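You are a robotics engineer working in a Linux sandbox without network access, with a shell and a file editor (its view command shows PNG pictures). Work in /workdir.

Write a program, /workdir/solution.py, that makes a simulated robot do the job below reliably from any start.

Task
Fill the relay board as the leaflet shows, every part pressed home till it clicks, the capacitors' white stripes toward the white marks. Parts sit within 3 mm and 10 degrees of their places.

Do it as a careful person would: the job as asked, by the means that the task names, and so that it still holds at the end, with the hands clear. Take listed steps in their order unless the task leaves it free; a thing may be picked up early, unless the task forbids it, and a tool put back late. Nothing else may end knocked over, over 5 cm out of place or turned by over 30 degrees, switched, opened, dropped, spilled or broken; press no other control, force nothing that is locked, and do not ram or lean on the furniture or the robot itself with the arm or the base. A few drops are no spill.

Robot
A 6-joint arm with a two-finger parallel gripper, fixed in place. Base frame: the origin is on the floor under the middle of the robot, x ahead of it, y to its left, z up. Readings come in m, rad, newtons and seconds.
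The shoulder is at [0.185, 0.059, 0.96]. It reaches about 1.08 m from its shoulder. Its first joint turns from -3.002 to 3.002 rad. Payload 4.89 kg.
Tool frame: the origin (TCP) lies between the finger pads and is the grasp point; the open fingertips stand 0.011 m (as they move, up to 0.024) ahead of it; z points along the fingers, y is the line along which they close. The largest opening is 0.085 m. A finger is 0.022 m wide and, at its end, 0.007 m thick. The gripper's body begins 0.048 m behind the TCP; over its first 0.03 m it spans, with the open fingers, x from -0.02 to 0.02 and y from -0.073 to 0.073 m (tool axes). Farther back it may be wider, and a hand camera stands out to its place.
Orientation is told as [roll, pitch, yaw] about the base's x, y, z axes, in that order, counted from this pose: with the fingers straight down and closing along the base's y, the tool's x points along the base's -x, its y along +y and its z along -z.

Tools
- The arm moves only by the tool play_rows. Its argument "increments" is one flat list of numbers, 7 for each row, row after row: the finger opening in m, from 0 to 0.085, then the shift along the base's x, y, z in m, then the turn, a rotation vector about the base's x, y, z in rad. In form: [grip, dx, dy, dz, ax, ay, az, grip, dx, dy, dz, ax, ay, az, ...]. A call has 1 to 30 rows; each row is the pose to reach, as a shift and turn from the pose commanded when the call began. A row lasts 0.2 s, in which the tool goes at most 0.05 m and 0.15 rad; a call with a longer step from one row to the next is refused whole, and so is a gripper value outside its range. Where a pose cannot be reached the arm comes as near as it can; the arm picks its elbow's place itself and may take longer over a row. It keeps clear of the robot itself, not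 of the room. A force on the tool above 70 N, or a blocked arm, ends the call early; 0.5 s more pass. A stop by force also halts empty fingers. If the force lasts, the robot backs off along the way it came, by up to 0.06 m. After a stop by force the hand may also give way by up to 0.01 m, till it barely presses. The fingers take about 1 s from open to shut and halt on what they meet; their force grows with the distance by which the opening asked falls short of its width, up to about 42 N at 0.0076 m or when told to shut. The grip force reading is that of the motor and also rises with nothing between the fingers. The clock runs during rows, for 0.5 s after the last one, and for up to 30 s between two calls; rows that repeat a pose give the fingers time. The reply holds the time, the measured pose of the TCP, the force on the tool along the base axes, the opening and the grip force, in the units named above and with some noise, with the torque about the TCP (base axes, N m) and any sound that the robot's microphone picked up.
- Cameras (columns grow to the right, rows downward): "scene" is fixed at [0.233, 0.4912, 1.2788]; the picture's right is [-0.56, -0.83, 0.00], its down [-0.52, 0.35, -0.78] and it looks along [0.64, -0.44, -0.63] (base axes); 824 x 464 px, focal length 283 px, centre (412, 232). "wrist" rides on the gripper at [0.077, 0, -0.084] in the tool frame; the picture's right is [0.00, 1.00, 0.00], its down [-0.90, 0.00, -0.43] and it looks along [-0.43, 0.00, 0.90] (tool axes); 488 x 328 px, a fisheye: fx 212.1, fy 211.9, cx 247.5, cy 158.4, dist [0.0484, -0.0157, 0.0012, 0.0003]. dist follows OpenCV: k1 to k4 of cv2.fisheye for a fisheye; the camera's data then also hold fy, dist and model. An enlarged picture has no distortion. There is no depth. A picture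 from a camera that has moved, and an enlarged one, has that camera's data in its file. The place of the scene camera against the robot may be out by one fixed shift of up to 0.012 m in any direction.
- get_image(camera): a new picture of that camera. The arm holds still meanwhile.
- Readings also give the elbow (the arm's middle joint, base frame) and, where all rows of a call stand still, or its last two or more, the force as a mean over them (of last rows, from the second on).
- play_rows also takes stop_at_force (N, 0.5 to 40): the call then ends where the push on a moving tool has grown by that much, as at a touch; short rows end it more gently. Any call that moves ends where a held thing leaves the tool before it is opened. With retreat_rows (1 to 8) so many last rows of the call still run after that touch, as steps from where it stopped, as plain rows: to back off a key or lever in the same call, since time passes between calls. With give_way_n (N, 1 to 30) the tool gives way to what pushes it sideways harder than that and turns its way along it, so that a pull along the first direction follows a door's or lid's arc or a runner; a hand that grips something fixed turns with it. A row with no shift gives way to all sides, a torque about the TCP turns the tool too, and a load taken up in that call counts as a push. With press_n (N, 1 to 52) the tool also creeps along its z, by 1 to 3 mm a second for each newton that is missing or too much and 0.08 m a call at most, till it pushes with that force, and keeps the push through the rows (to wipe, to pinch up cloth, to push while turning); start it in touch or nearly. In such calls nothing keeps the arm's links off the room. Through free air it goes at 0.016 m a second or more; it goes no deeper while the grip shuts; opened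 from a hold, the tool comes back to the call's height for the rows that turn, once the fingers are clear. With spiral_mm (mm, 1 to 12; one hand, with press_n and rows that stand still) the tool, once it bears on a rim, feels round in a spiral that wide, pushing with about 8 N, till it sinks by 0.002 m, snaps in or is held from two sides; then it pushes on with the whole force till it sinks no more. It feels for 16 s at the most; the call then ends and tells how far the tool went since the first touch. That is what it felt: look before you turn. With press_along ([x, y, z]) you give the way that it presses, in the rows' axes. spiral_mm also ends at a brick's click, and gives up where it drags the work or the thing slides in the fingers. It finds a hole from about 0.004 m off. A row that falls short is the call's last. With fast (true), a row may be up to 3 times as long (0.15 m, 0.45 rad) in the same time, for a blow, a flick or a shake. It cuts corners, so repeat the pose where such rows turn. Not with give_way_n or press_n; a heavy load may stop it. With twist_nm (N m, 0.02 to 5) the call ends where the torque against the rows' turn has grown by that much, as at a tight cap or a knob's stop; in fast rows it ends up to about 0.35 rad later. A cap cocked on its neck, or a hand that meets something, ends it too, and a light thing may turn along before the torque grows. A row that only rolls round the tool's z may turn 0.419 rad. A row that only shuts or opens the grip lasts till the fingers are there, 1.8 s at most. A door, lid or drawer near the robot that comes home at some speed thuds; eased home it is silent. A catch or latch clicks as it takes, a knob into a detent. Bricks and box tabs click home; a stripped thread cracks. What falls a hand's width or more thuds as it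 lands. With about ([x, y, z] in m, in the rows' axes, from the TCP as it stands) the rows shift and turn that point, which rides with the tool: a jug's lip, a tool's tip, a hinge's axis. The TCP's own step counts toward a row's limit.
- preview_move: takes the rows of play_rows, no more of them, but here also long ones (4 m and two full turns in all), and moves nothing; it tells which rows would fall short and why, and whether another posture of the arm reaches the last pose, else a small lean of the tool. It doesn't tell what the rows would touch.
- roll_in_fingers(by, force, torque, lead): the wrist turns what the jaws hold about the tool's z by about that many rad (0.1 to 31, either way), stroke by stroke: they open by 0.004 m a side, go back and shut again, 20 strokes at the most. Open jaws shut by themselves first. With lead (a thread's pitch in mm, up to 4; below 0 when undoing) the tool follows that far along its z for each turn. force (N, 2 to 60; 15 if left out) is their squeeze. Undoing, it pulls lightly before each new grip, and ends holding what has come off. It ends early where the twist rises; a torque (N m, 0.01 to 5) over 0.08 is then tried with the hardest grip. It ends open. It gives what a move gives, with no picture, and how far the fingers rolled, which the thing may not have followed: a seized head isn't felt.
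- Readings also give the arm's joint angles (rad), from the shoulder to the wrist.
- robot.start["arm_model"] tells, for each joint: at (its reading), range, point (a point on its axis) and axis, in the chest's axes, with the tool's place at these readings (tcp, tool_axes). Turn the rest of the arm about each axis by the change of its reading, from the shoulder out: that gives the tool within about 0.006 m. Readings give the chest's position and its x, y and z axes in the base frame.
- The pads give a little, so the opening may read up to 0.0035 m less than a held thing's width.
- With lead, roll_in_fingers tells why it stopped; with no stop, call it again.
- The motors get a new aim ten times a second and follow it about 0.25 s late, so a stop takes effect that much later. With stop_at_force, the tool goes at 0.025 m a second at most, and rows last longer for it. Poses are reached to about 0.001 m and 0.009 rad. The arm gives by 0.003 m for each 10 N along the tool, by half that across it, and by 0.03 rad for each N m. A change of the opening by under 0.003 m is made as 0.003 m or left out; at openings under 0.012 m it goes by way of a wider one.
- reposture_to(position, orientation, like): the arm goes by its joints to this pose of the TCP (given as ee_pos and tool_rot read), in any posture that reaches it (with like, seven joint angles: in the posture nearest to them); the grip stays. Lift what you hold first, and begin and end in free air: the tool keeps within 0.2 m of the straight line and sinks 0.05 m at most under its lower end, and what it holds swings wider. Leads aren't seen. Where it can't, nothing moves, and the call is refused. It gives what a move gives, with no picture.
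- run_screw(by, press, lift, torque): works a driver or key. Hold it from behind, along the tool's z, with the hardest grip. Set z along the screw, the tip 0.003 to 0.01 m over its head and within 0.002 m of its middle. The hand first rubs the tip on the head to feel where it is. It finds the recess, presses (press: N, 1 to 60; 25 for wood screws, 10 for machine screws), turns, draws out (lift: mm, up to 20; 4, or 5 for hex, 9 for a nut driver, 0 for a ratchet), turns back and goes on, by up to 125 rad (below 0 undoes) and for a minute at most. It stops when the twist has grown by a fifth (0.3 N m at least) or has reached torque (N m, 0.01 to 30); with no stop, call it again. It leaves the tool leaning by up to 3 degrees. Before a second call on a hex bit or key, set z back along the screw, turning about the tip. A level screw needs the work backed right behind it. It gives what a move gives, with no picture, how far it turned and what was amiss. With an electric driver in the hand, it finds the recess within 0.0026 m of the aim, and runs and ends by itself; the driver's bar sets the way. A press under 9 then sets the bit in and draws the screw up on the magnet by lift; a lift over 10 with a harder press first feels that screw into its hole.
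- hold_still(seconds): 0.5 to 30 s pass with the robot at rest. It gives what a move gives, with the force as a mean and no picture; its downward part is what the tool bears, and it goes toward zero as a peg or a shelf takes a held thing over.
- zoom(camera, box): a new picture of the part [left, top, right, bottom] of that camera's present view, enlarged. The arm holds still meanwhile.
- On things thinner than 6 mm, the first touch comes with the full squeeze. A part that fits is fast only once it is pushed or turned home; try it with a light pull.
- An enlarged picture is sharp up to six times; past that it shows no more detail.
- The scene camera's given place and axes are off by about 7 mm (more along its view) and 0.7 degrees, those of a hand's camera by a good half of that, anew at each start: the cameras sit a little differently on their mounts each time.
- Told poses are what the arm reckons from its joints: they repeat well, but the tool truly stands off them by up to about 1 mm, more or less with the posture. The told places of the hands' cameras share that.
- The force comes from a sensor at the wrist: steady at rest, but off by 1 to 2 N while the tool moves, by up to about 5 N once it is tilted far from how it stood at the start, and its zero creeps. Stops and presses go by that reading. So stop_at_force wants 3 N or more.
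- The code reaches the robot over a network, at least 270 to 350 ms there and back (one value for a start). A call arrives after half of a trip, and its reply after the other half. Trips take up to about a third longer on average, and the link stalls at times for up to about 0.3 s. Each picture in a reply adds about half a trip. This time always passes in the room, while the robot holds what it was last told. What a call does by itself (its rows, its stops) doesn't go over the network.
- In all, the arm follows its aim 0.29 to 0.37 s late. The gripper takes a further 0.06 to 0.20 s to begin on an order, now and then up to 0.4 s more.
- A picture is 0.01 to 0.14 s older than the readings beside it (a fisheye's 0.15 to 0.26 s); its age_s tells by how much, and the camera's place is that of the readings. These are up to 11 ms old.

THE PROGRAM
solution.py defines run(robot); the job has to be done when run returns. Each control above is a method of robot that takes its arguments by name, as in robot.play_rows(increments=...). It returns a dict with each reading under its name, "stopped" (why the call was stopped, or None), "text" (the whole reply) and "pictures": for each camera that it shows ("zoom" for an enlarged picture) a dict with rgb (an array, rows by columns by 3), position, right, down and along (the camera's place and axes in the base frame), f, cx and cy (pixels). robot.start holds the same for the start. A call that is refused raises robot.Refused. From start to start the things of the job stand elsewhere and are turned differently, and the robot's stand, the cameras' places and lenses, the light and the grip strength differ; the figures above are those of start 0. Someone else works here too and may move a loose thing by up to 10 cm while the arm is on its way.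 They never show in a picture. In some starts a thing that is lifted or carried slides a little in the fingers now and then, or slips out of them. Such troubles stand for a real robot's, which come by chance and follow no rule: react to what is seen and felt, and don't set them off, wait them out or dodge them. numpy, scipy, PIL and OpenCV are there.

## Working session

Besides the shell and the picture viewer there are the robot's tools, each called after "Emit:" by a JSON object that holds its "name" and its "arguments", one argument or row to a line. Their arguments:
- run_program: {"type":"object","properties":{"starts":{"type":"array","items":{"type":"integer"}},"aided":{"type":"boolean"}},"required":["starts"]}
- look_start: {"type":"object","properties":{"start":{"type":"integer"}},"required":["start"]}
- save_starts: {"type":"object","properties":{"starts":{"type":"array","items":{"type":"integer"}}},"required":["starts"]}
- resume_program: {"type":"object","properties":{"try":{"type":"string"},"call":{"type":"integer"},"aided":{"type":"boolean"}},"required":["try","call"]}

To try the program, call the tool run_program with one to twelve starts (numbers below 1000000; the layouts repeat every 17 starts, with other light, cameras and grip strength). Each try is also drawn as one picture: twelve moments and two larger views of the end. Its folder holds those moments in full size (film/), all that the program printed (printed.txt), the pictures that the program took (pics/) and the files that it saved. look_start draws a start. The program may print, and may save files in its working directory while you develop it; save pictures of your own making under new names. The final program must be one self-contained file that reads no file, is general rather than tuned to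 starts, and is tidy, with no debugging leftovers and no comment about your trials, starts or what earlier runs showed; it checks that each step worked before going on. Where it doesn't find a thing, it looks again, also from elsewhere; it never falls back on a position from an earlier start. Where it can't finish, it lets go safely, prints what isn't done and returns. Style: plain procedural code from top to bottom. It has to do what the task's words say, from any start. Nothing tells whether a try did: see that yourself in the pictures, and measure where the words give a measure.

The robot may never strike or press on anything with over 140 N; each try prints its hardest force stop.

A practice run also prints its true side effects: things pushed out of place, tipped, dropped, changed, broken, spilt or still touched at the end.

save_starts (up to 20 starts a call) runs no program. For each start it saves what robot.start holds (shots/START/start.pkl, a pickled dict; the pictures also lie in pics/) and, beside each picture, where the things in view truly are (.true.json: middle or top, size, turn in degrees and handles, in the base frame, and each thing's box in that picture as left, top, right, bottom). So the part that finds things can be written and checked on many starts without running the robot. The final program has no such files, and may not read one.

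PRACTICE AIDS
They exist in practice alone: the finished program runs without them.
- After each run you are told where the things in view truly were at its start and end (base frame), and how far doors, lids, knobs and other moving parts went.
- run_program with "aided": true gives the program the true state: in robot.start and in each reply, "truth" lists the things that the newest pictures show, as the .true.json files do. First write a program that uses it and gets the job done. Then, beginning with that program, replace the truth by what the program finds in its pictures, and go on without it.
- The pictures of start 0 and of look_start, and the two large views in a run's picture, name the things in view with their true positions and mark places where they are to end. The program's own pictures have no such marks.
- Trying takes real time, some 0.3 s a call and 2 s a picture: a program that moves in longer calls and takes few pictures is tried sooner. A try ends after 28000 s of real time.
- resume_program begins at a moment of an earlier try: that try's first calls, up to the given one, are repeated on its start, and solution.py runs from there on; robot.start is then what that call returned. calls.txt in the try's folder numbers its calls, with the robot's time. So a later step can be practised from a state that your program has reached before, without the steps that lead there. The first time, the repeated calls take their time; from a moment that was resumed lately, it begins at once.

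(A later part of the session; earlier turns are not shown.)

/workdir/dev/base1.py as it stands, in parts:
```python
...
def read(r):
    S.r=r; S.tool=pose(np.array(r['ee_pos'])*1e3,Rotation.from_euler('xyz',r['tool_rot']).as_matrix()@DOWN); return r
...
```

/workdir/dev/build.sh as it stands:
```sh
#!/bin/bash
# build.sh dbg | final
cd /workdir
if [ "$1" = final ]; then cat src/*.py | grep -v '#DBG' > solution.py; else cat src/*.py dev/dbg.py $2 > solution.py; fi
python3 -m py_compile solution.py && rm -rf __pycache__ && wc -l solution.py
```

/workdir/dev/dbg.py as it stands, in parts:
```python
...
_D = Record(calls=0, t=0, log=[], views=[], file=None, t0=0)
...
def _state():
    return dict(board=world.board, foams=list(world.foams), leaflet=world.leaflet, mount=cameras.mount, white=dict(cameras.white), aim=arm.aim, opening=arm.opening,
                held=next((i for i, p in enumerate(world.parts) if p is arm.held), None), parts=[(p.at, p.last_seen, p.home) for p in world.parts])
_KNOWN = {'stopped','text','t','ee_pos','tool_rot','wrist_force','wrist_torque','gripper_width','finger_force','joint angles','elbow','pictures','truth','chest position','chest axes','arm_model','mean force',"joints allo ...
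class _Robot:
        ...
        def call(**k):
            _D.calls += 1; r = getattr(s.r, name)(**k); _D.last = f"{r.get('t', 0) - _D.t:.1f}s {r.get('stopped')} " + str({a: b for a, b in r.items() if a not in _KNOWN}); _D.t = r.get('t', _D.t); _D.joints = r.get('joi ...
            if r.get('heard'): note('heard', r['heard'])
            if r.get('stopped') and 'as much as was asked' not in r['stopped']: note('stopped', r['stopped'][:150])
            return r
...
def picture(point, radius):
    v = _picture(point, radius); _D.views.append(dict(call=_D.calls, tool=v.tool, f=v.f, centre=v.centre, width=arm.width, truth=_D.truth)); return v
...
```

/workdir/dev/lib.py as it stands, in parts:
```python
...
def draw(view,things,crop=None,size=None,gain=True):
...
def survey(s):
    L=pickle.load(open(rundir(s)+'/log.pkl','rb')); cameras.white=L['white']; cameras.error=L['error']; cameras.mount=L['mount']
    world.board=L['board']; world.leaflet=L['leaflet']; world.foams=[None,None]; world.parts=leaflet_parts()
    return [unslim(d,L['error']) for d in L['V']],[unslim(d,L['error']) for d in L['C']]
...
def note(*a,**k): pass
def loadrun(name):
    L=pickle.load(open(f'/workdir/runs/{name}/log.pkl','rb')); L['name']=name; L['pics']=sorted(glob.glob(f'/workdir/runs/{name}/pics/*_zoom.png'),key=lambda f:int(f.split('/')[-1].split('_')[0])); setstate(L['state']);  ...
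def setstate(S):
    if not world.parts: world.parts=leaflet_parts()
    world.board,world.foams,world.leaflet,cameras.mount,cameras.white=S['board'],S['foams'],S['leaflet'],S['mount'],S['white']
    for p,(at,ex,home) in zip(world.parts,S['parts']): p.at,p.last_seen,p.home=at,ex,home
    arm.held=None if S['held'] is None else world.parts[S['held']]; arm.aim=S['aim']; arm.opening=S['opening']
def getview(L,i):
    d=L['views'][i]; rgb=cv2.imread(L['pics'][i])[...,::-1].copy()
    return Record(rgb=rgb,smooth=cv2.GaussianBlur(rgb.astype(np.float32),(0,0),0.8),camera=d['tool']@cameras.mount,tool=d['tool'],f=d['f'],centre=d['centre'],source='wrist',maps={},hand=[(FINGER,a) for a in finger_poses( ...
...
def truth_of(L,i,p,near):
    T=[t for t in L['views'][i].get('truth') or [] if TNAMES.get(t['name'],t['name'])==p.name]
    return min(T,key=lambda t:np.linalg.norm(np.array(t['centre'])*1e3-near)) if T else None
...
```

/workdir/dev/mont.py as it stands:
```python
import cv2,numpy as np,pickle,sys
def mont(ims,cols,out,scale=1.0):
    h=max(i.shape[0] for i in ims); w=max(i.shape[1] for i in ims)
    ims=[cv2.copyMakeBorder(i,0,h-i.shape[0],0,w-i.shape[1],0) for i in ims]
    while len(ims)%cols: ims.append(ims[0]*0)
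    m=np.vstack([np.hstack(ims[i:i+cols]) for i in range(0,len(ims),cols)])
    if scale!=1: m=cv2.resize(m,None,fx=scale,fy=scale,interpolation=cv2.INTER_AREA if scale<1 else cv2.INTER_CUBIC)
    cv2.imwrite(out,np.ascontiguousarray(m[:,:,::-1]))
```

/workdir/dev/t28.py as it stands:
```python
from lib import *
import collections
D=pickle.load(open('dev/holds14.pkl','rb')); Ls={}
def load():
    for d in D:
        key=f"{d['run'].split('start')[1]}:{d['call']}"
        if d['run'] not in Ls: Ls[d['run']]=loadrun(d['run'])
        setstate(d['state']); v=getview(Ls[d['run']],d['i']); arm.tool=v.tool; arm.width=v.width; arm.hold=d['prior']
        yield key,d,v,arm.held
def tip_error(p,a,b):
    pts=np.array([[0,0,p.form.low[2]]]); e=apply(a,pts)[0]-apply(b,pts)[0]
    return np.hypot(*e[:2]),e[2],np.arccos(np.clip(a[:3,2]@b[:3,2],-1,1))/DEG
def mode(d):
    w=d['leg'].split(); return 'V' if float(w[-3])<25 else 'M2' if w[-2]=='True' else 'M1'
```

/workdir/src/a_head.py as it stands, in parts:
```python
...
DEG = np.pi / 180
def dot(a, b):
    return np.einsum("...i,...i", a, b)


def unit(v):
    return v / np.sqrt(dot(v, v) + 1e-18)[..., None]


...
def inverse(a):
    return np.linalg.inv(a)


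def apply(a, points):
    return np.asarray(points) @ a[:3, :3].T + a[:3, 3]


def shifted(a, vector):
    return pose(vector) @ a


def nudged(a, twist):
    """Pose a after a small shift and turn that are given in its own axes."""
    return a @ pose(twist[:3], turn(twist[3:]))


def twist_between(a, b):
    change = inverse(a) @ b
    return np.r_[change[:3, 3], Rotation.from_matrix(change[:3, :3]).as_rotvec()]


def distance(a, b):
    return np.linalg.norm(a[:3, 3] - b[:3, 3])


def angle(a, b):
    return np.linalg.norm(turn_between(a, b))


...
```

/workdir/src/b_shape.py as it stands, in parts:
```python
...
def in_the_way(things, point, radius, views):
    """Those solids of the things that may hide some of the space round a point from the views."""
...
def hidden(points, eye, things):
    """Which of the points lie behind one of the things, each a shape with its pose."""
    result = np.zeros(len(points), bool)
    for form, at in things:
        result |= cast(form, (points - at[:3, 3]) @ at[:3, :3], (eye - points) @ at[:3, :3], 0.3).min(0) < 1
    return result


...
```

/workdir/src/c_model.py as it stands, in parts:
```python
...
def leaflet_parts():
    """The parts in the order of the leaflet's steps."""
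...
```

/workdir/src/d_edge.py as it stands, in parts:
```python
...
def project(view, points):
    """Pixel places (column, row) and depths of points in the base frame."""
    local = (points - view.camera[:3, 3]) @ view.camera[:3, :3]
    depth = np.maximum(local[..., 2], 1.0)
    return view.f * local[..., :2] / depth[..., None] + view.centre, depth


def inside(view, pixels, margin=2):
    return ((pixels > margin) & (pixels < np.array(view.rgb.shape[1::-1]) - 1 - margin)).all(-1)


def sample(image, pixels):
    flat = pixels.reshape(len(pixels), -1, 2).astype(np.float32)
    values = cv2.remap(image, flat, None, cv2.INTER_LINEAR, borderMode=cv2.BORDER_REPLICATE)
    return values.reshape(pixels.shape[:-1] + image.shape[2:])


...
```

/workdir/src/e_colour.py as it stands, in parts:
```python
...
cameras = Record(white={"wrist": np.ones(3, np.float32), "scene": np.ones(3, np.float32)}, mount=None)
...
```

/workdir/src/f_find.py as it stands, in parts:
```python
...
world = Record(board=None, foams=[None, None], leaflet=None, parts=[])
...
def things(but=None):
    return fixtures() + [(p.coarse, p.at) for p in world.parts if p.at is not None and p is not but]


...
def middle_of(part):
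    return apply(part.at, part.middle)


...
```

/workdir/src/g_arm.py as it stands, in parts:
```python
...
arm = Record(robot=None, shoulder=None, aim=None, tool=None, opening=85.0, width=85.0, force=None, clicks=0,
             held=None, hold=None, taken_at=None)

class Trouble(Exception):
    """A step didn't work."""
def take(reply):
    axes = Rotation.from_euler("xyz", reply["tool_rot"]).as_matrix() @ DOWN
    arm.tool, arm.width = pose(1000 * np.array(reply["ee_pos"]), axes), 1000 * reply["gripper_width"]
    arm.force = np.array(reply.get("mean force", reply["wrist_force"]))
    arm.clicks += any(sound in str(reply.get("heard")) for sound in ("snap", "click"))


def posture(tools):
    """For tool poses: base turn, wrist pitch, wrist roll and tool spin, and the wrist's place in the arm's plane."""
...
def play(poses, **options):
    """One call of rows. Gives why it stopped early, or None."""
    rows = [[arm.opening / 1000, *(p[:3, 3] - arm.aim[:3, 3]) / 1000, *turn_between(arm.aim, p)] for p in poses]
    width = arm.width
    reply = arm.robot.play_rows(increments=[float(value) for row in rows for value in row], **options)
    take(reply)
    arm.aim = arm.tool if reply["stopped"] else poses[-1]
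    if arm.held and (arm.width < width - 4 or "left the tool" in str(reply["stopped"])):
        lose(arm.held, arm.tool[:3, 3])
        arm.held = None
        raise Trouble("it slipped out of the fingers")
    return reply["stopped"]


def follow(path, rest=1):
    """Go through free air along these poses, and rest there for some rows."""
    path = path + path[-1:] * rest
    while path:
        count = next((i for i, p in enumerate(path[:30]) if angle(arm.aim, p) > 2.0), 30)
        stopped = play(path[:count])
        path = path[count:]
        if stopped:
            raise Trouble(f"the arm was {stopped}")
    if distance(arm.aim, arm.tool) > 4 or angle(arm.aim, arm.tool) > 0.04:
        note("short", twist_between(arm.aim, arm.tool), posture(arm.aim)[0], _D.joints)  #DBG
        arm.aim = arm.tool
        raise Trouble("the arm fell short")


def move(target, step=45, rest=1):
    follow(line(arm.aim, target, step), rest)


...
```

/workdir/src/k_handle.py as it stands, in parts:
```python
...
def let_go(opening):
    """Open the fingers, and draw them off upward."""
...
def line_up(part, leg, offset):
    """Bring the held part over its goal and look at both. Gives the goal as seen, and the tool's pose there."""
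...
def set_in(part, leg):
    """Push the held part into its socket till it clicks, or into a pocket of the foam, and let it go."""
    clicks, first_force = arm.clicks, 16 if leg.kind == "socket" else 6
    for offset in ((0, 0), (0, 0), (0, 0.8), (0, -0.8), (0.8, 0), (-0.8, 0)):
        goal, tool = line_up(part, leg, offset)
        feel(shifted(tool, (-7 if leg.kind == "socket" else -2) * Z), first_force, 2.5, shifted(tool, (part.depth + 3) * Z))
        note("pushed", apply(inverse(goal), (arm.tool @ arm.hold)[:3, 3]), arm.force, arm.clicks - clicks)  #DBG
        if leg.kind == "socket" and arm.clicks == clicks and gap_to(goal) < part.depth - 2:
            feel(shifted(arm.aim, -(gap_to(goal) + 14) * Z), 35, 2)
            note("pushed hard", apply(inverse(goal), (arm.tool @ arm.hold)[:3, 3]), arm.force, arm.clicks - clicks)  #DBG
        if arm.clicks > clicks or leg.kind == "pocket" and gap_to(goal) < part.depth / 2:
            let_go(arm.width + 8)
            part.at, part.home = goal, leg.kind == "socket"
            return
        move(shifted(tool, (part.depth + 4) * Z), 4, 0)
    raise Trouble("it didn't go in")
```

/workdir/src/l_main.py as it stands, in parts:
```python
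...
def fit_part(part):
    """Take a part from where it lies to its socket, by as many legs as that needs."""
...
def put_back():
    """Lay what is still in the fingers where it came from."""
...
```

```bash
cd /workdir && export OMP_NUM_THREADS=1 OPENBLAS_NUM_THREADS=1
python3 - <<'E'
s=open('src/g_arm.py').read()
s=s.replace('''             held=None, hold=None, taken_at=None)''','''             rests=0, held=None, hold=None, taken_at=None)''')
s=s.replace('''    arm.aim = arm.tool if reply["stopped"] else poses[-1]
''','''    arm.aim, arm.rests = (arm.tool, 0) if reply["stopped"] else (poses[-1], arm.rests)
''')
s=s.replace('''    if distance(arm.aim, arm.tool) > 4 or angle(arm.aim, arm.tool) > 0.04:
        note("short", twist_between(arm.aim, arm.tool), posture(arm.aim)[0], _D.joints)  #DBG
        arm.aim = arm.tool
        raise Trouble("the arm fell short")
''','''    miss = twist_between(arm.aim, arm.tool)
    if np.linalg.norm(miss[:3]) > 12 or np.linalg.norm(miss[3:]) > 0.06:
        note("short", miss, posture(arm.aim)[0], _D.joints)  #DBG
        arm.aim, arm.rests = arm.tool, 0
        raise Trouble("the arm fell short")
    if rest > 1:
        note("miss", arm.rests, (arm.tool - arm.aim)[:3, 3], miss[3:] * 1000)  #DBG
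        arm.rests += 1
        arm.aim = nudged(arm.aim, miss / min(arm.rests, 4))
''')
open('src/g_arm.py','w').write(s)
E
cat > dev/e7.py <<'E'
# force profile of the capacitor
def check_hold():
    part = arm.held; view = picture(apply(arm.tool @ arm.hold, part.middle), part.form.radius + 10)
    t = [t for t in _D.truth if 'capac' in t['name']]; at = arm.tool @ arm.hold
    t = min(t, key=lambda t: np.linalg.norm(np.array(t['centre']) * 1e3 - at[:3, 3]))
    note('hold', apply(at, part.form.middle) - np.array(t['centre']) * 1e3, 'yaw', np.arctan2(at[1, 0], at[0, 0]) / DEG, t['yaw'], t['tilt'], 'close', np.arctan2(arm.hold[1, 1], arm.hold[1, 0]) / DEG, at=at)
def set_in(part, leg):
    clicks = arm.clicks
    for offset in ((0, 0), (0, 0.6), (0.6, 0), (-0.6, -0.6)):
        goal, tool = line_up(part, leg, offset)
        move(shifted(tool, 9 * Z), 5, 3)
        for gap in (7, 6, 5, 4, 3, 2, 1, 0, -1, -2, -3, -4, -5, -6):
            play([shifted(tool, gap * Z)] * 4)
            note('step', gap, apply(inverse(goal), (arm.tool @ arm.hold)[:3, 3]), arm.force, arm.clicks - clicks)
            if arm.clicks > clicks or arm.force[2] > 42: break
        check_hold()
        if arm.clicks > clicks:
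            move(shifted(tool, 0 * Z), 4, 0)
            let_go(arm.width + 8); part.at, part.home = goal, True
            return
        move(shifted(tool, (part.depth + 4) * Z), 4, 0)
    raise Trouble("it didn't go in")
def run(robot):
    _D.file = open('log.txt', 'w'); _D.t0 = _tm.time()
    arm.robot = robot = _Robot(robot); take(robot.start)
    arm.aim, arm.shoulder = arm.tool, 1000 * np.array(robot.start["chest position"]) + 60 * X
    world.parts = leaflet_parts(); survey()
    for part in world.parts[10:12]:
        try: fit_part(part)
        except Trouble as t: note('TROUBLE', t); put_back()
    _pk.dump(dict(log=_D.log, views=_D.views, state=_state()), open('log.pkl', 'wb'))
E
dev/build.sh dbg dev/e7.py
```

```text
1681 solution.py
```

Emit:
{"name": "run_program", "arguments": {
  "starts": [2,9,5,6],
  "aided": true
}}

```text
start 2: the program ran to its end; ended at 424 s after 179 calls; force stops 0; side effects: none; picture: runs/015_start2/film.png
truly, at the start (base frame, m): orange relay middle [0.724, 0.381, 0.751], turned 119.0 degrees; blue relay middle [0.945, 0.251, 0.751], turned 147.0 degrees; blue relay middle [0.876, 0.339, 0.751], turned 14.0 degrees; orange relay middle [0.77, 0.35, 0.751], turned -79.0 degrees; cream timer module middle [0.807, -0.502, 0.754], turned 9.0 degrees; yellow fuse middle [0.884, 0.262, 0.744], turned 104.0 degrees; green fuse middle [0.635, 0.193, 0.744], turned 85.0 degrees; red fuse middle [0.759, 0.101, 0.745], turned 90.0 degrees; blue fuse middle [0.676, 0.089, 0.749], turned 90.0 degrees; clear fuse cover middle [0.878, 0.154, 0.758], turned -76.0 degrees; purple capacitor middle [0.692, -0.261, 0.753], turned -78.0 degrees; purple capacitor middle [0.747, -0.269, 0.752], turned 77.0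 degrees; two-way terminal plug middle [0.811, -0.233, 0.749], turned 176.0 degrees; three-way terminal plug middle [0.895, -0.141, 0.747], turned -158.0 degrees; four-way terminal plug middle [0.64, -0.285, 0.747], turned 158.0 degrees; gold heat sink middle [0.859, -0.28, 0.751], turned -180.0 degrees
truly, at the end (base frame, m): orange relay middle [0.724, 0.381, 0.751], turned 119.0 degrees; blue relay middle [0.945, 0.251, 0.751], turned 147.0 degrees; blue relay middle [0.876, 0.339, 0.751], turned 14.0 degrees; orange relay middle [0.77, 0.35, 0.751], turned -79.0 degrees; cream timer module middle [0.807, -0.502, 0.754], turned 9.0 degrees; yellow fuse middle [0.884, 0.262, 0.744], turned 104.0 degrees; green fuse middle [0.635, 0.193, 0.744], turned 85.0 degrees; red fuse middle [0.759, 0.101, 0.745], turned 90.0 degrees; blue fuse middle [0.676, 0.089, 0.749], turned 90.0 degrees; clear fuse cover middle [0.878, 0.154, 0.758], turned -76.0 degrees; purple capacitor middle [0.686, -0.263, 0.752], turned -78.0 degrees; purple capacitor middle [0.75, -0.082, 0.78], turned -90.0 degrees; two-way terminal plug middle [0.811, -0.233, 0.749], turned 176.0 degrees; three-way terminal plug middle [0.895, -0.141, 0.747], turned -158.0 degrees; four-way terminal plug middle [0.64, -0.285, 0.747], turned 158.0 degrees; gold heat sink middle [0.859, -0.28, 0.751], turned -180.0 degrees

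start 9: the program ran to its end; ended at 300 s after 112 calls; force stops 0; side effects: none; picture: runs/015_start9/film.png
truly, at the start (base frame, m): orange relay middle [0.715, 0.254, 0.751], turned 165.0 degrees; blue relay middle [0.629, 0.456, 0.751], turned 85.0 degrees; blue relay middle [0.823, 0.37, 0.751], turned -25.0 degrees; orange relay middle [0.847, 0.095, 0.751], turned -171.0 degrees; cream timer module middle [0.887, -0.343, 0.748], turned 30.0 degrees; yellow fuse middle [0.553, 0.414, 0.744], turned 104.0 degrees; green fuse middle [0.589, 0.236, 0.749], turned 180.0 degrees; red fuse middle [0.577, 0.49, 0.744], turned -111.0 degrees; blue fuse middle [0.835, 0.259, 0.744], turned -84.0 degrees; clear fuse cover middle [0.921, 0.452, 0.758], turned 156.0 degrees; purple capacitor middle [0.874, 0.024, 0.752], turned 168.0 degrees; purple capacitor middle [0.59, -0.154, 0.752], turned 3.0 degrees; two-way terminal plug middle [0.713, -0.08, 0.751], turned 88.0 degrees; three-way terminal plug middle [0.608, -0.282, 0.747], turned -10.0 degrees; four-way terminal plug middle [0.637, -0.367, 0.747], turned -46.0 degrees; gold heat sink middle [0.891, -0.202, 0.751], turned -159.0 degrees
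truly, at the end (base frame, m): orange relay middle [0.715, 0.254, 0.751], turned 165.0 degrees; blue relay middle [0.629, 0.456, 0.751], turned 85.0 degrees; blue relay middle [0.823, 0.37, 0.751], turned -25.0 degrees; orange relay middle [0.847, 0.095, 0.751], turned -171.0 degrees; cream timer module middle [0.887, -0.343, 0.748], turned 30.0 degrees; yellow fuse middle [0.553, 0.414, 0.744], turned 104.0 degrees; green fuse middle [0.589, 0.236, 0.749], turned 180.0 degrees; red fuse middle [0.577, 0.49, 0.744], turned -111.0 degrees; blue fuse middle [0.835, 0.259, 0.744], turned -84.0 degrees; clear fuse cover middle [0.921, 0.452, 0.758], turned 156.0 degrees; purple capacitor middle [0.7, 0.018, 0.78], turned -90.0 degrees; purple capacitor middle [0.7, 0.068, 0.78], turned -90.0 degrees; two-way terminal plug middle [0.713, -0.08, 0.751], turned 88.0 degrees; three-way terminal plug middle [0.608, -0.282, 0.747], turned -10.0 degrees; four-way terminal plug middle [0.637, -0.367, 0.747], turned -46.0 degrees; gold heat sink middle [0.891, -0.202, 0.751], turned -159.0 degrees

start 5: the program ran to its end; ended at 256 s after 96 calls; force stops 0; side effects: none; picture: runs/015_start5/film.png
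truly, at the start (base frame, m): orange relay middle [0.847, 0.445, 0.751], turned 167.0 degrees; blue relay middle [0.761, 0.486, 0.751], turned -169.0 degrees; blue relay middle [0.68, 0.282, 0.751], turned -92.0 degrees; orange relay middle [0.915, 0.434, 0.751], turned -65.0 degrees; cream timer module middle [0.962, -0.358, 0.748], turned -100.0 degrees; yellow fuse middle [1.035, 0.348, 0.744], turned 43.0 degrees; green fuse middle [0.874, 0.106, 0.746], turned -2.0 degrees; red fuse middle [0.644, 0.343, 0.744], turned 160.0 degrees; blue fuse middle [0.592, 0.417, 0.744], turned 4.0 degrees; clear fuse cover middle [0.88, 0.305, 0.758], turned -123.0 degrees; purple capacitor middle [0.897, -0.021, 0.752], turned 46.0 degrees; purple capacitor middle [0.887, -0.275, 0.752], turned 96.0 degrees; two-way terminal plug middle [0.629, -0.306, 0.747], turned -176.0 degrees; three-way terminal plug middle [0.699, -0.338, 0.747], turned -85.0 degrees; four-way terminal plug middle [0.836, -0.086, 0.749], turned 180.0 degrees; gold heat sink middle [0.909, -0.173, 0.751], turned 5.0 degrees
truly, at the end (base frame, m): orange relay middle [0.847, 0.445, 0.751], turned 167.0 degrees; blue relay middle [0.761, 0.486, 0.751], turned -169.0 degrees; blue relay middle [0.68, 0.282, 0.751], turned -92.0 degrees; orange relay middle [0.915, 0.434, 0.751], turned -65.0 degrees; yellow fuse middle [1.035, 0.348, 0.744], turned 43.0 degrees; green fuse middle [0.874, 0.106, 0.746], turned -2.0 degrees; red fuse middle [0.644, 0.343, 0.744], turned 160.0 degrees; blue fuse middle [0.592, 0.417, 0.744], turned 4.0 degrees; clear fuse cover middle [0.88, 0.305, 0.758], turned -123.0 degrees; purple capacitor middle [0.75, 0.067, 0.78], turned -90.0 degrees; purple capacitor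 middle [0.75, 0.017, 0.78], turned -90.0 degrees; two-way terminal plug middle [0.629, -0.306, 0.747], turned -176.0 degrees; three-way terminal plug middle [0.699, -0.338, 0.747], turned -85.0 degrees; small red knob middle [0.674, -0.122, 0.749], turned 170.0 degrees; small white knob middle [0.66, -0.236, 0.749], turned -118.0 degrees; pink parts holder middle [0.775, -0.234, 0.749], turned -95.0 degrees

start 6: the program ran to its end; ended at 327 s after 139 calls; force stops 0; side effects: none; picture: runs/015_start6/film.png
truly, at the start (base frame, m): orange relay middle [0.574, 0.489, 0.751], turned -112.0 degrees; blue relay middle [0.753, 0.456, 0.751], turned 13.0 degrees; blue relay middle [0.802, 0.383, 0.751], turned 160.0 degrees; orange relay middle [0.849, 0.385, 0.751], turned -35.0 degrees; cream timer module middle [0.778, -0.141, 0.748], turned -172.0 degrees; yellow fuse middle [0.533, 0.19, 0.748], turned 180.0 degrees; green fuse middle [0.801, 0.123, 0.744], turned 85.0 degrees; red fuse middle [0.574, 0.561, 0.744], turned 160.0 degrees; blue fuse middle [0.798, 0.244, 0.744], turned -170.0 degrees; purple capacitor middle [0.495, 0.101, 0.753], turned 169.0 degrees; purple capacitor middle [0.849, -0.12, 0.752], turned -23.0 degrees; two-way terminal plug middle [0.691, -0.045, 0.747], turned 110.0 degrees; three-way terminal plug middle [0.761, -0.29, 0.747], turned 158.0 degrees; four-way terminal plug middle [0.859, -0.252, 0.747], turned 144.0 degrees; gold heat sink middle [0.799, 0.057, 0.751], turned 2.0 degrees; small red knob middle [0.497, -0.263, 0.749], turned 11.0 degrees
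truly, at the end (base frame, m): orange relay middle [0.574, 0.489, 0.751], turned -112.0 degrees; blue relay middle [0.753, 0.456, 0.751], turned 13.0 degrees; blue relay middle [0.802, 0.383, 0.751], turned 160.0 degrees; orange relay middle [0.849, 0.385, 0.751], turned -35.0 degrees; cream timer module middle [0.778, -0.141, 0.748], turned -172.0 degrees; yellow fuse middle [0.533, 0.19, 0.748], turned 180.0 degrees; blue fuse middle [0.798, 0.244, 0.744], turned -170.0 degrees; purple capacitor middle [0.674, 0.096, 0.769], turned -72.0 degrees; purple capacitor middle [0.848, -0.12, 0.753], turned -114.0 degrees; two-way terminal plug middle [0.691, -0.045, 0.747], turned 110.0 degrees; three-way terminal plug middle [0.761, -0.29, 0.747], turned 158.0 degrees; four-way terminal plug middle [0.859, -0.252, 0.747], turned 144.0 degrees; gold heat sink middle [0.799, 0.057, 0.751], turned 2.0 degrees; small red knob middle [0.497, -0.263, 0.749], turned 11.0 degrees; small white knob middle [0.547, -0.258, 0.749], turned -47.0 degrees; pink parts holder middle [0.66, -0.16, 0.749], turned -90.0 degrees
```

```bash
cd /workdir; for s in 2 9; do echo "== $s"; grep -v -e examine -e miss -e host runs/015_start$s/log.txt | awk '!($2=="step" && ($3==7||$3%2!=0))' | cut -c1-110 | head -60; done
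```

```text
== 2
37 LEG capacitor table 90.00 False 6.00
41 before grip 1.23 [0.22 -0.30 -0.14 0.09 0.15 -0.03]
43 gripped 46.20 46.40 [0.40 0.06 1.10] [-0.34 0.75 0.17 -0.12 0.14 -0.23]
43 way out [1.04 3.86 0.00]
47 laid -0.38 [0.20 -0.40 1.10]
55 LEG capacitor socket 55.00 False 12.00
58 before grip 1.30 [0.26 0.15 0.17 0.09 0.10 0.02]
60 gripped 25.10 24.80 [0.25 0.56 1.61] [-0.07 -0.21 0.39 -0.10 -0.21 0.04]
62 hold [-1.10 -0.50 0.77] yaw -89.82 -89.00 0 close -105.11
66 step 6 [0.36 0.30 7.32] [-2.96 -4.32 4.84] 0
68 step 4 [0.26 0.21 5.92] [-3.28 -4.29 6.26] 0
70 step 2 [0.22 0.11 5.80] [-4.92 -4.08 10.70] 0
72 step 0 [0.05 0.30 5.32] [-5.43 -4.22 12.99] 0
74 step -2 [0.21 0.18 3.05] [-5.84 -4.07 14.50] 0
75 heard snap
76 hold [-0.78 -0.58 0.68] yaw -90.16 -89.00 0 close -105.11
89 LEG capacitor socket 50.00 False 12.00
91 before grip 1.40 [-0.10 0.27 0.12 0.04 0.08 -0.28]
93 gripped 25.10 24.80 [0.25 -0.19 1.85] [-0.04 0.36 0.29 0.13 -0.10 0.15]
96 hold [-0.64 -0.38 0.50] yaw -89.98 95.00 0 close 90.00
100 step 6 [-0.32 -0.22 7.05] [0.94 0.15 5.27] 0
102 step 4 [-0.35 -0.22 7.00] [-0.23 0.88 10.15] 0
104 step 2 [-0.14 -0.20 6.54] [-0.51 1.24 13.99] 0
106 step 0 [0.24 -0.13 6.39] [-0.86 1.64 18.31] 0
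108 step -2 [0.34 0.17 5.69] [-1.26 0.32 22.59] 0
110 step -4 [0.03 0.21 3.26] [-1.09 1.44 20.25] 0
112 step -6 [-0.14 0.18 2.83] [-2.99 2.07 25.56] 0
113 hold [-0.07 -0.50 -2.41] yaw -90.33 93.00 1 close 90.00
116 hold [-0.31 -0.66 -2.26] yaw -90.13 94.00 2 close 90.00
120 step 6 [0.22 0.53 5.64] [0.20 0.12 1.00] 0
122 step 4 [0.32 0.33 3.84] [0.15 -0.14 1.87] 0
124 step 2 [0.19 0.09 3.89] [-0.54 0.77 6.91] 0
126 step 0 [0.21 0.08 3.63] [-2.35 0.02 11.64] 0
128 step -2 [0.44 0.12 3.40] [-2.81 0.39 14.61] 0
130 step -4 [0.51 0.14 3.25] [-4.12 0.94 19.38] 0
132 step -6 [0.43 -0.01 2.39] [-2.89 2.27 23.23] 0
133 hold [-0.14 -0.30 -2.81] yaw -90.37 94.00 1 close 90.00
136 hold [-0.61 -1.06 -2.46] yaw -90.13 94.00 1 close 90.00
140 step 6 [0.46 0.16 5.43] [0.27 0.28 0.55] 0
142 step 4 [0.66 0.06 4.53] [0.24 0.33 0.52] 0
144 step 2 [0.78 0.16 2.77] [0.94 0.24 2.85] 0
146 step 0 [0.84 -0.14 2.88] [-0.25 0.86 9.35] 0
148 step -2 [0.57 0.02 2.75] [-0.67 1.35 13.98] 0
150 step -4 [0.99 0.10 2.69] [-0.92 1.28 16.66] 0
152 step -6 [1.23 0.10 2.17] [-1.62 -0.05 20.89] 0
153 hold [-0.17 -0.76 -3.12] yaw -89.78 94.00 0 close 90.00
156 hold [-0.26 -0.51 -3.79] yaw -89.92 93.00 1 close 90.00
160 step 6 [-0.31 -0.21 6.35] [0.63 0.18 0.51] 0
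162 step 4 [-0.20 0.10 4.25] [0.36 -0.07 0.63] 0
164 step 2 [-0.49 0.04 3.19] [4.21 0.26 2.57] 0
166 step 0 [-0.47 0.00 3.22] [1.39 -0.11 8.57] 0
168 step -2 [-0.21 0.11 1.94] [1.12 -0.03 10.46] 0
170 step -4 [-0.20 0.15 1.37] [0.79 0.58 13.67] 0
172 step -6 [-0.37 0.08 1.24] [-0.40 1.66 19.07] 0
173 hold [-0.45 -0.13 -4.10] yaw -90.23 93.00 1 close 90.00
174 TROUBLE it didn't go in
177 laid 0.20 [0.40 0.20 2.00]
== 9
36 LEG capacitor socket 55.00 False 12.00
39 before grip 1.29 [-0.21 0.72 -0.26 -0.12 0.28 0.00]
41 gripped 25.10 24.80 [0.87 1.37 -0.78] [0.13 -0.10 0.58 -0.18 0.32 -0.16]
44 hold [-0.41 0.31 1.12] yaw -90.01 -93.00 0 close 89.95
48 step 6 [-0.27 0.22 8.28] [1.38 -1.65 5.51] 0
50 step 4 [-0.07 0.32 6.88] [2.49 -2.54 8.19] 0
52 step 2 [-0.04 0.56 6.41] [2.02 -2.20 10.94] 0
54 step 0 [0.11 0.36 6.49] [1.26 -2.26 16.77] 0
56 step -2 [0.13 0.24 6.38] [0.16 -1.36 22.94] 0
58 step -4 [0.52 0.43 4.78] [-0.13 -1.90 25.61] 0
60 heard snap
60 step -6 [0.44 0.40 0.22] [-0.71 -1.99 18.61] 1
61 hold [-0.26 0.60 0.63] yaw -89.68 -92.00 0 close 89.95
69 LEG capacitor table 80.00 False 6.00
73 before grip 1.31 [0.06 0.37 0.46 -0.57 0.21 -0.22]
75 gripped 25.10 24.40 [1.03 0.48 0.04] [0.35 -0.14 0.03 0.13 -0.08 0.18]
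75 way out [-3.46 2.00 0.00]
78 laid -0.91 [-0.10 1.10 1.80]
85 LEG capacitor socket 50.00 False 12.00
88 before grip 1.35 [0.22 0.45 -0.13 -0.04 0.06 -0.30]
90 gripped 25.10 24.80 [0.32 1.27 -0.39] [0.03 -0.03 0.71 -0.03 0.19 0.07]
93 hold [-0.65 1.39 -0.34] yaw -90.03 -92.00 0 close 14.93
97 step 6 [0.15 -0.18 7.94] [1.83 0.45 3.43] 0
99 step 4 [0.39 -0.29 7.08] [1.77 0.53 4.40] 0
101 step 2 [0.24 -0.49 6.12] [1.15 1.01 7.38] 0
103 step 0 [0.22 -0.45 6.09] [0.73 1.20 11.56] 0
105 step -2 [0.08 -0.32 5.20] [0.66 1.83 13.80] 0
107 step -4 [0.43 0.05 2.94] [0.68 1.38 14.52] 0
108 heard snap
109 hold [-0.26 1.29 0.24] yaw -90.08 -91.00 0 close 14.93
```

```bash
cd /workdir && for s in 5 6; do echo "== $s"; grep -v -e examine -e miss -e host runs/015_start$s/log.txt | awk '!($2=="step" && ($3>4||$3%2!=0))' | cut -c1-130 | head -44; done; grep miss runs/015_start9/log.txt | tail -22 | cut -c1-70 | paste - - ; grep examine runs/015_start2/log.txt
```

```text
== 5
38 LEG capacitor socket 55.00 False 12.00
41 before grip 1.17 [0.52 -0.05 -0.39 -0.03 0.23 0.07]
43 gripped 25.10 24.80 [-1.46 0.31 -0.67] [0.29 0.23 0.19 0.17 0.02 -0.09]
46 hold [0.04 -0.22 1.12] yaw -89.89 -91.00 0 close 90.19
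52 step 4 [-0.12 0.36 5.90] [-4.56 0.26 5.08] 0
54 step 2 [-0.01 0.36 5.75] [-5.72 0.76 10.92] 0
56 step 0 [-0.11 0.20 4.35] [-4.60 0.19 12.49] 0
58 step -2 [0.02 0.50 3.28] [-4.45 0.08 13.93] 0
59 heard snap
60 hold [0.24 0.38 1.12] yaw -89.90 -91.00 0 close 90.19
71 LEG capacitor socket 55.00 False 12.00
73 before grip 1.32 [0.22 -0.40 -0.04 0.26 0.19 0.03]
75 gripped 25.10 24.40 [-2.38 -0.11 0.24] [0.17 0.45 -0.12 0.00 -0.28 0.06]
78 hold [0.10 0.75 1.04] yaw -90.32 -89.00 0 close 104.97
84 step 4 [0.26 0.13 5.99] [-4.66 0.32 7.10] 0
86 step 2 [0.30 0.13 5.87] [-5.19 0.63 11.14] 0
88 step 0 [0.30 0.12 5.71] [-3.94 0.26 15.94] 0
90 step -2 [-0.08 0.16 3.23] [-4.53 0.86 18.64] 0
92 heard snap
92 step -4 [-0.27 0.25 -0.03] [-6.37 0.87 11.94] 1
93 hold [0.12 0.94 1.14] yaw -90.39 -89.00 0 close 104.97
== 6
38 LEG capacitor socket 55.00 False 12.00
40 before grip 1.33 [0.02 0.16 -0.11 -0.09 -0.08 0.10]
42 gripped 25.10 24.70 [1.58 -0.06 0.40] [-0.10 -0.02 0.43 -0.15 0.03 -0.17]
44 stopped stopped in row 6: the held thing left the tool; the commanded pose is now the measured one
44 TROUBLE it slipped out of the fingers
49 LEG capacitor socket 55.00 False 12.00
52 before grip 1.15 [0.16 0.16 -0.13 -0.26 0.20 -0.21]
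54 gripped 25.10 24.30 [0.64 -0.55 0.28] [-0.19 -0.07 -0.29 -0.37 0.13 -0.02]
57 hold [-0.47 -2.36 1.58] yaw -90.15 -94.00 3 close 74.71
63 step 4 [0.28 0.40 8.57] [-1.34 1.30 12.81] 0
65 step 2 [0.34 0.50 8.61] [-1.79 -0.59 18.21] 0
67 step 0 [0.40 0.64 8.61] [-3.18 -0.05 24.09] 0
69 step -2 [0.24 0.93 8.50] [-2.67 2.44 29.58] 0
71 step -4 [-0.71 1.35 7.24] [-3.22 3.51 32.89] 0
73 step -6 [-0.98 1.64 6.10] [-2.11 5.76 33.74] 0
74 hold [-0.16 -1.88 -0.35] yaw -90.21 -94.00 1 close 74.71
77 hold [0.52 -1.42 -0.35] yaw -90.10 -94.00 1 close 74.71
83 step 4 [0.19 -0.03 7.22] [-3.44 -1.70 10.09] 0
85 step 2 [0.09 -0.17 6.00] [-2.08 0.63 11.02] 0
87 step 0 [0.12 -0.09 5.14] [-4.13 -0.77 15.40] 0
89 step -2 [0.11 0.22 4.98] [-4.91 -0.27 21.03] 0
91 step -4 [0.18 0.43 4.87] [-6.89 0.77 27.28] 0
93 step -6 [0.51 0.41 4.83] [-5.93 0.62 30.09] 0
94 hold [-0.19 -1.18 -0.55] yaw -89.81 -93.00 2 close 74.71
97 hold [0.02 -1.11 -0.43] yaw -90.10 -93.00 2 close 74.71
103 step 4 [0.90 0.12 6.17] [-0.27 0.52 7.10] 0
105 step 2 [0.97 -0.01 5.09] [-1.11 0.74 9.05] 0
107 step 0 [0.99 0.06 4.43] [-2.99 -1.02 14.00] 0
109 step -2 [1.00 0.15 4.38] [-3.57 -0.59 19.88] 0
111 step -4 [1.04 0.02 3.98] [-4.40 -0.01 24.96] 0
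113 step -6 [1.23 0.22 1.94] [-2.64 -0.30 24.14] 0
114 hold [0.36 -1.87 -0.27] yaw -89.83 -92.00 1 close 74.71
117 hold [-0.15 -0.83 -1.35] yaw -90.11 -93.00 1 close 74.71
123 step 4 [-0.04 -0.04 5.91] [1.51 -0.75 6.00] 0
125 step 2 [-0.23 -0.11 5.01] [0.65 -1.83 8.26] 0
127 step 0 [-0.03 -0.12 4.87] [-1.16 -1.92 15.06] 0
129 step -2 [0.21 0.08 4.57] [-1.98 -1.46 18.44] 0
131 step -4 [0.25 0.05 4.47] [-3.09 -0.76 24.59] 0
133 step -6 [0.28 0.10 4.40] [-4.02 -0.12 30.49] 0
134 hold [0.38 -0.90 -1.15] yaw -89.83 -92.00 1 close 74.71
135 TROUBLE it didn't go in
137 laid 1.40 [1.00 0.50 0.60]
15 miss 7 [-0.02 0.12 -0.22] [4.72 0.13 1.98]	17 miss 8 [0.08 -0.15 -0.11] [3.24 -1.72 -0.48]
19 miss 9 [0.17 0.40 -0.24] [1.94 2.90 -2.30]	21 miss 10 [-0.29 -0.02 0.21] [2.52 -3.91 3.29]
23 miss 11 [-0.16 0.17 -0.16] [-6.51 -5.31 1.26]	25 miss 12 [0.29 0.02 0.16] [1.00 0.31 -0.00]
27 miss 13 [0.43 -0.01 -0.61] [1.32 0.41 -2.65]	29 miss 14 [-0.08 -0.00 0.22] [0.86 2.80 -4.55]
31 miss 15 [-0.09 -0.09 -0.44] [-1.28 2.04 -1.05]	33 miss 16 [-0.18 0.06 0.47] [1.46 0.49 -1.58]
35 miss 17 [0.02 -0.18 0.05] [-0.66 2.78 3.66]	38 miss 18 [-0.69 0.23 -0.11] [-2.87 -2.58 -0.62]
43 miss 19 [0.17 0.01 0.05] [1.68 1.34 0.63]	46 miss 20 [0.65 0.09 0.18] [0.05 1.36 0.19]
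65 miss 21 [-0.23 0.05 -0.01] [1.08 3.02 2.67]	68 miss 22 [-0.33 -0.11 -0.25] [3.11 1.31 -0.48]
72 miss 23 [-0.19 0.68 -0.34] [-0.47 -3.24 -0.62]	81 miss 0 [-0.11 0.27 0.65] [5.80 -2.04 -0.14]
84 miss 1 [0.33 -0.13 -0.54] [-7.14 1.26 -0.28]	87 miss 2 [-0.26 0.46 -0.01] [-0.27 5.19 -0.27]
92 miss 3 [-0.12 0.10 -0.56] [-0.51 4.80 -1.56]	95 miss 4 [-0.42 -0.15 -0.20] [-4.18 4.06 0.63]
37 examine capacitor 2 1.32 0.13
53 examine capacitor 2 1.34 0.06
55 examine capacitor 3 1.40 0.11
84 examine capacitor 2 1.28 0.00
87 examine capacitor 3 1.19 0.03
89 examine capacitor 4 1.19 0.02
```

```bash
cd /workdir && export OMP_NUM_THREADS=1 OPENBLAS_NUM_THREADS=1
cat > dev/t30.py <<'E'
from lib import *
L=loadrun('015_start2'); e=[e for e in L['log'] if e['txt'].startswith('examine')][-1]; setstate(e['state']); p=next(p for p in world.parts if p.at is not None and np.allclose(p.at,e['at'])); ims=[]
for i in range(e['nviews']-4,e['nviews']+3):
    v=getview(L,i); c=middle_of(p) if i<=e['nviews'] else v.tool[:3,3]
    ims.append(draw(v,[],(c,34),320))
mont(ims,4,'v/a.png')
E
python3 dev/t30.py
```

```text
(no output)
```

View /workdir/v/a.png

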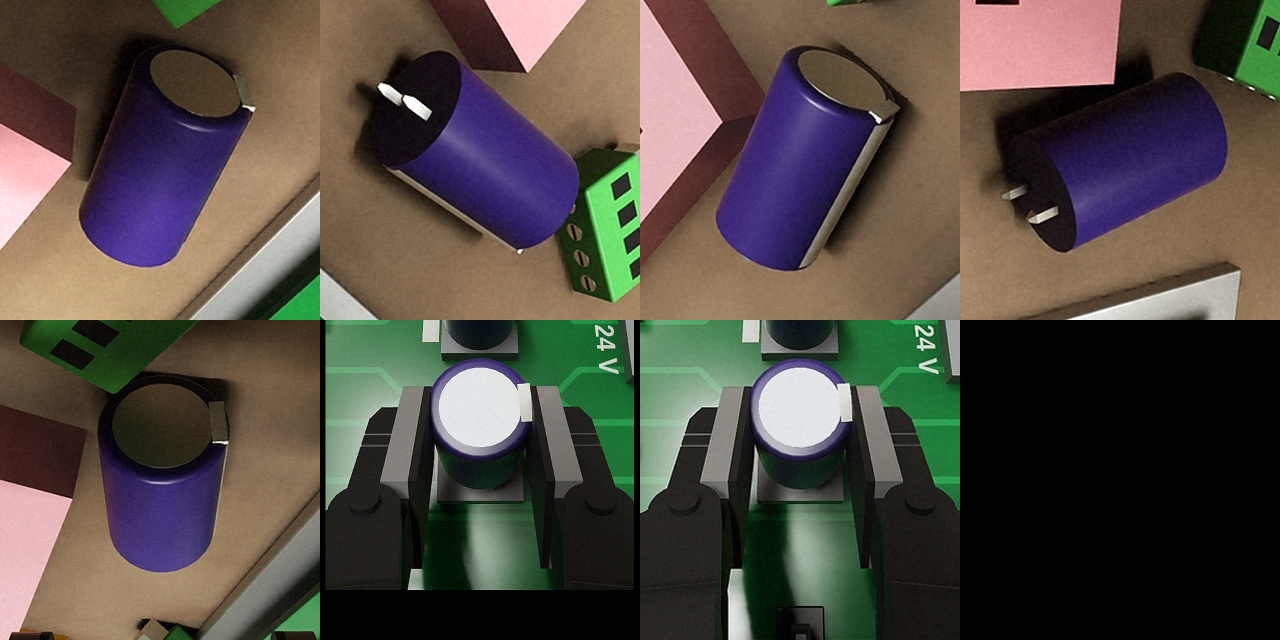

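```bash
cd /workdir && export OMP_NUM_THREADS=1 OPENBLAS_NUM_THREADS=1; cat > dev/t31.py <<'E'
from lib import *
def stripe_turn(at, views, others):
    """How far a capacitor must be turned about its axis to put its stripe where the views show it, and how sure that is."""
    angles = np.arange(-180, 180, 5) * DEG
    out, evidence = np.c_[np.sin(angles), -np.cos(angles), 0 * angles], np.zeros(len(angles))
    for view in views:
        eye = view.camera[:3, 3]
        for radius, z, normals in [(10.3, 40.2, Z), (11.1, 40.2, Z), *((12.5, z, out) for z in (8, 19, 30))]:
            points = apply(at, radius * out + z * Z)
            pixels = project(view, points)[0]
            seen = (dot(normals @ at[:3, :3].T, unit(eye - points)) > 0.3) & inside(view, pixels)
            red, green, blue = (sample(view.smooth, pixels[None])[0] / cameras.white[view.source]).T
            evidence += (seen & ~hidden(points, eye, [*view.hand, *others])) * np.clip(1 - (blue - green) / (blue + green + 6) / 0.1, -1, 1)
    scores = sum(np.roll(evidence, k) for k in range(-4, 5)) / 9
    rival = scores[np.cos(angles - angles[scores.argmax()]) < 0.5].max()
    return angles[scores.argmax()], scores.max() - rival
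if __name__=='__main__':
  for run,starts in (('014',(0,1,2,3,5,6,9,16)),('015',(2,5,6,9))):
    for s in starts:
        L=loadrun(f'{run}_start{s}'); out=''; first=False
        for k,e in enumerate(L['log']):
            w=e['txt'].split()
            if w[:2]==['examine','capacitor'] and not L['log'][k+1]['txt'].startswith('examine'):
                setstate(e['state']); p=next(p for p in world.parts if p.at is not None and np.allclose(p.at,e['at'])); V=[getview(L,i) for i in range(e['nviews']-int(w[2]),e['nviews'])]
                a,l=stripe_turn(p.at,V,in_the_way(things(but=p),middle_of(p),35,V)); out+=f' E({a/DEG:.0f},{l:.1f})'; first=True
            if w[0]=='hold' and first:
                setstate(e['state']); p=arm.held
                if p.name!='capacitor': continue
                v=getview(L,e['nviews']-1); at=v.tool@e['hold']; t=truth_of(L,e['nviews']-1,p,at[:3,3]); first=False
                a,l=stripe_turn(at,[v],[]); out+=f" H({a/DEG:.0f},{l:.1f}) true {(t['yaw']-np.arctan2(at[1,0],at[0,0])/DEG+180)%360-180:.0f} |"
        print(run,s,out)
E
python3 dev/t31.py
```

```text
014 0  E(0,0.9) E(0,1.7) H(0,0.8) true -2 | E(5,0.2) H(0,0.7) true -0 | E(5,0.3) H(5,0.6) true 3 | E(0,1.0) H(0,0.8) true -4 | E(0,1.7) H(-5,0.8) true -3 | E(0,1.3) H(-5,1.8) true -2 |
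014 1  E(0,1.0) H(0,1.2) true -3 | E(0,1.0) H(0,1.4) true -2 |
014 2  E(0,0.0) E(0,1.1) H(0,0.8) true -0 | E(0,1.2) H(0,0.6) true 0 | E(0,1.0) H(0,1.1) true 1 | E(0,1.1) H(0,0.8) true 1 |
014 3  E(0,0.9) E(-50,3.0) E(170,0.7) H(160,0.6) true 158 | E(0,4.3) E(0,3.0) H(0,1.0) true 2 |
014 5  E(5,1.2) H(0,1.1) true -0 | E(5,2.3) H(0,0.9) true -1 | E(5,1.7) H(-5,1.3) true -2 | E(5,1.5) H(0,0.2) true -1 |
014 6  E(-5,1.4) H(0,2.2) true 1 |
014 9  E(0,1.0) H(0,1.1) true -2 | E(0,1.3) H(0,1.3) true -1 | E(0,4.4) H(-5,2.5) true -4 | E(0,5.9) E(0,6.0) H(-5,3.7) true -1 |
014 16  E(0,1.0) H(0,1.3) true 0 | E(0,0.7) E(0,1.3) H(0,1.1) true 0 |
015 2  E(0,0.0) E(0,1.1) H(0,0.7) true 1 | E(-180,1.0) H(-175,0.7) true -175 |
015 5  E(0,1.0) H(-5,1.0) true -1 | E(-155,0.3) H(5,0.3) true 1 |
015 6  E(-5,1.3) E(0,2.6) H(0,0.9) true -4 |
015 9  E(0,1.0) H(-5,1.6) true -3 | E(0,5.2) E(0,6.0) H(-5,3.4) true -2 |
```

```bash
cd /workdir && export OMP_NUM_THREADS=1 OPENBLAS_NUM_THREADS=1; python3 - <<'E'
s=open('dev/t31.py').read()
a=s.index('def stripe_turn'); b=s.index("if __name__")
s=s[:a]+'''def stripe_turn(at, views, others):
    """How far a capacitor must be turned about its axis to put its stripe where the views show it, and how sure that is."""
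    angles = np.arange(-180, 180, 3) * DEG
    out, scores = np.c_[np.sin(angles), -np.cos(angles), 0 * angles], np.zeros(len(angles))
    offset = (angles - angles[:, None] + np.pi) % (2 * np.pi) - np.pi
    bands = [abs(offset - middle * DEG) < 10 * DEG for middle in (-40, -13, 13, 40)]
    for view in views:
        eye = view.camera[:3, 3]
        for radius, z, normals in [(10.5, 40.2, Z), (11.3, 40.2, Z), (12.5, 12, out), (12.5, 28, out)]:
            points = apply(at, radius * out + z * Z)
            pixels = project(view, points)[0]
            seen = (dot(normals @ at[:3, :3].T, unit(eye - points)) > 0.2) & inside(view, pixels)
            seen &= ~hidden(points, eye, [*view.hand, *others])
            pale = np.log(sample(view.smooth, pixels[None])[0, :, 1] + 8)
            left, *stripe, right = (np.where(band @ (seen * 1.0) > 2, band @ (seen * pale) / (band @ (seen + 1e-6)), np.nan) for band in bands)
            steps = np.nan_to_num([stripe[0] - left, stripe[1] - right]).clip(-1, 1)
            scores += steps.min(0) + 0.25 * steps.sum(0)
    rival = scores[np.cos(angles - angles[scores.argmax()]) < 0.5].max()
    return angles[scores.argmax()], scores.max() - rival
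'''+s[b:]
open('dev/t31.py','w').write(s)
E
python3 dev/t31.py
```

```text
014 0  E(-3,2.8) E(0,4.3) H(-6,1.0) true -2 | E(3,2.2) H(-3,1.0) true -0 | E(0,2.0) H(0,0.7) true 3 | E(0,1.9) H(-6,0.6) true -4 | E(0,4.3) H(-6,0.9) true -3 | E(0,5.0) H(-6,1.3) true -2 |
014 1  E(-3,2.6) H(-6,1.4) true -3 | E(-6,2.9) H(-6,1.1) true -2 |
014 2  E(0,0.7) E(0,4.8) H(3,1.6) true -0 | E(0,4.5) H(3,1.7) true 0 | E(0,4.3) H(6,1.9) true 1 | E(0,4.7) H(6,1.2) true 1 |
014 3  E(-3,1.5) E(-54,0.1) E(165,2.9) H(159,2.2) true 158 | E(-6,1.8) E(-9,2.6) H(6,1.0) true 2 |
014 5  E(0,1.1) H(-3,1.0) true -0 | E(3,1.8) H(-3,1.6) true -1 | E(6,0.7) H(-6,1.6) true -2 | E(6,0.8) H(-6,1.5) true -1 |
014 6  E(0,4.9) H(6,2.2) true 1 |
014 9  E(-3,2.8) H(-6,1.2) true -2 | E(-3,2.6) H(-6,1.4) true -1 | E(-3,1.1) H(-9,1.8) true -4 | E(3,7.7) E(-3,8.4) H(-6,3.0) true -1 |
014 16  E(0,2.8) H(-3,1.1) true 0 | E(0,3.0) E(-3,1.7) H(-3,1.0) true 0 |
015 2  E(0,1.7) E(0,4.6) H(3,1.7) true 1 | E(-177,4.7) H(-171,2.0) true -175 |
015 5  E(0,2.3) H(-6,1.4) true -1 | E(6,0.3) H(-3,1.1) true 1 |
015 6  E(0,4.7) E(-6,2.8) H(-6,0.8) true -4 |
015 9  E(-6,3.1) H(-9,1.9) true -3 | E(3,8.2) E(-6,8.4) H(-6,2.0) true -2 |
```

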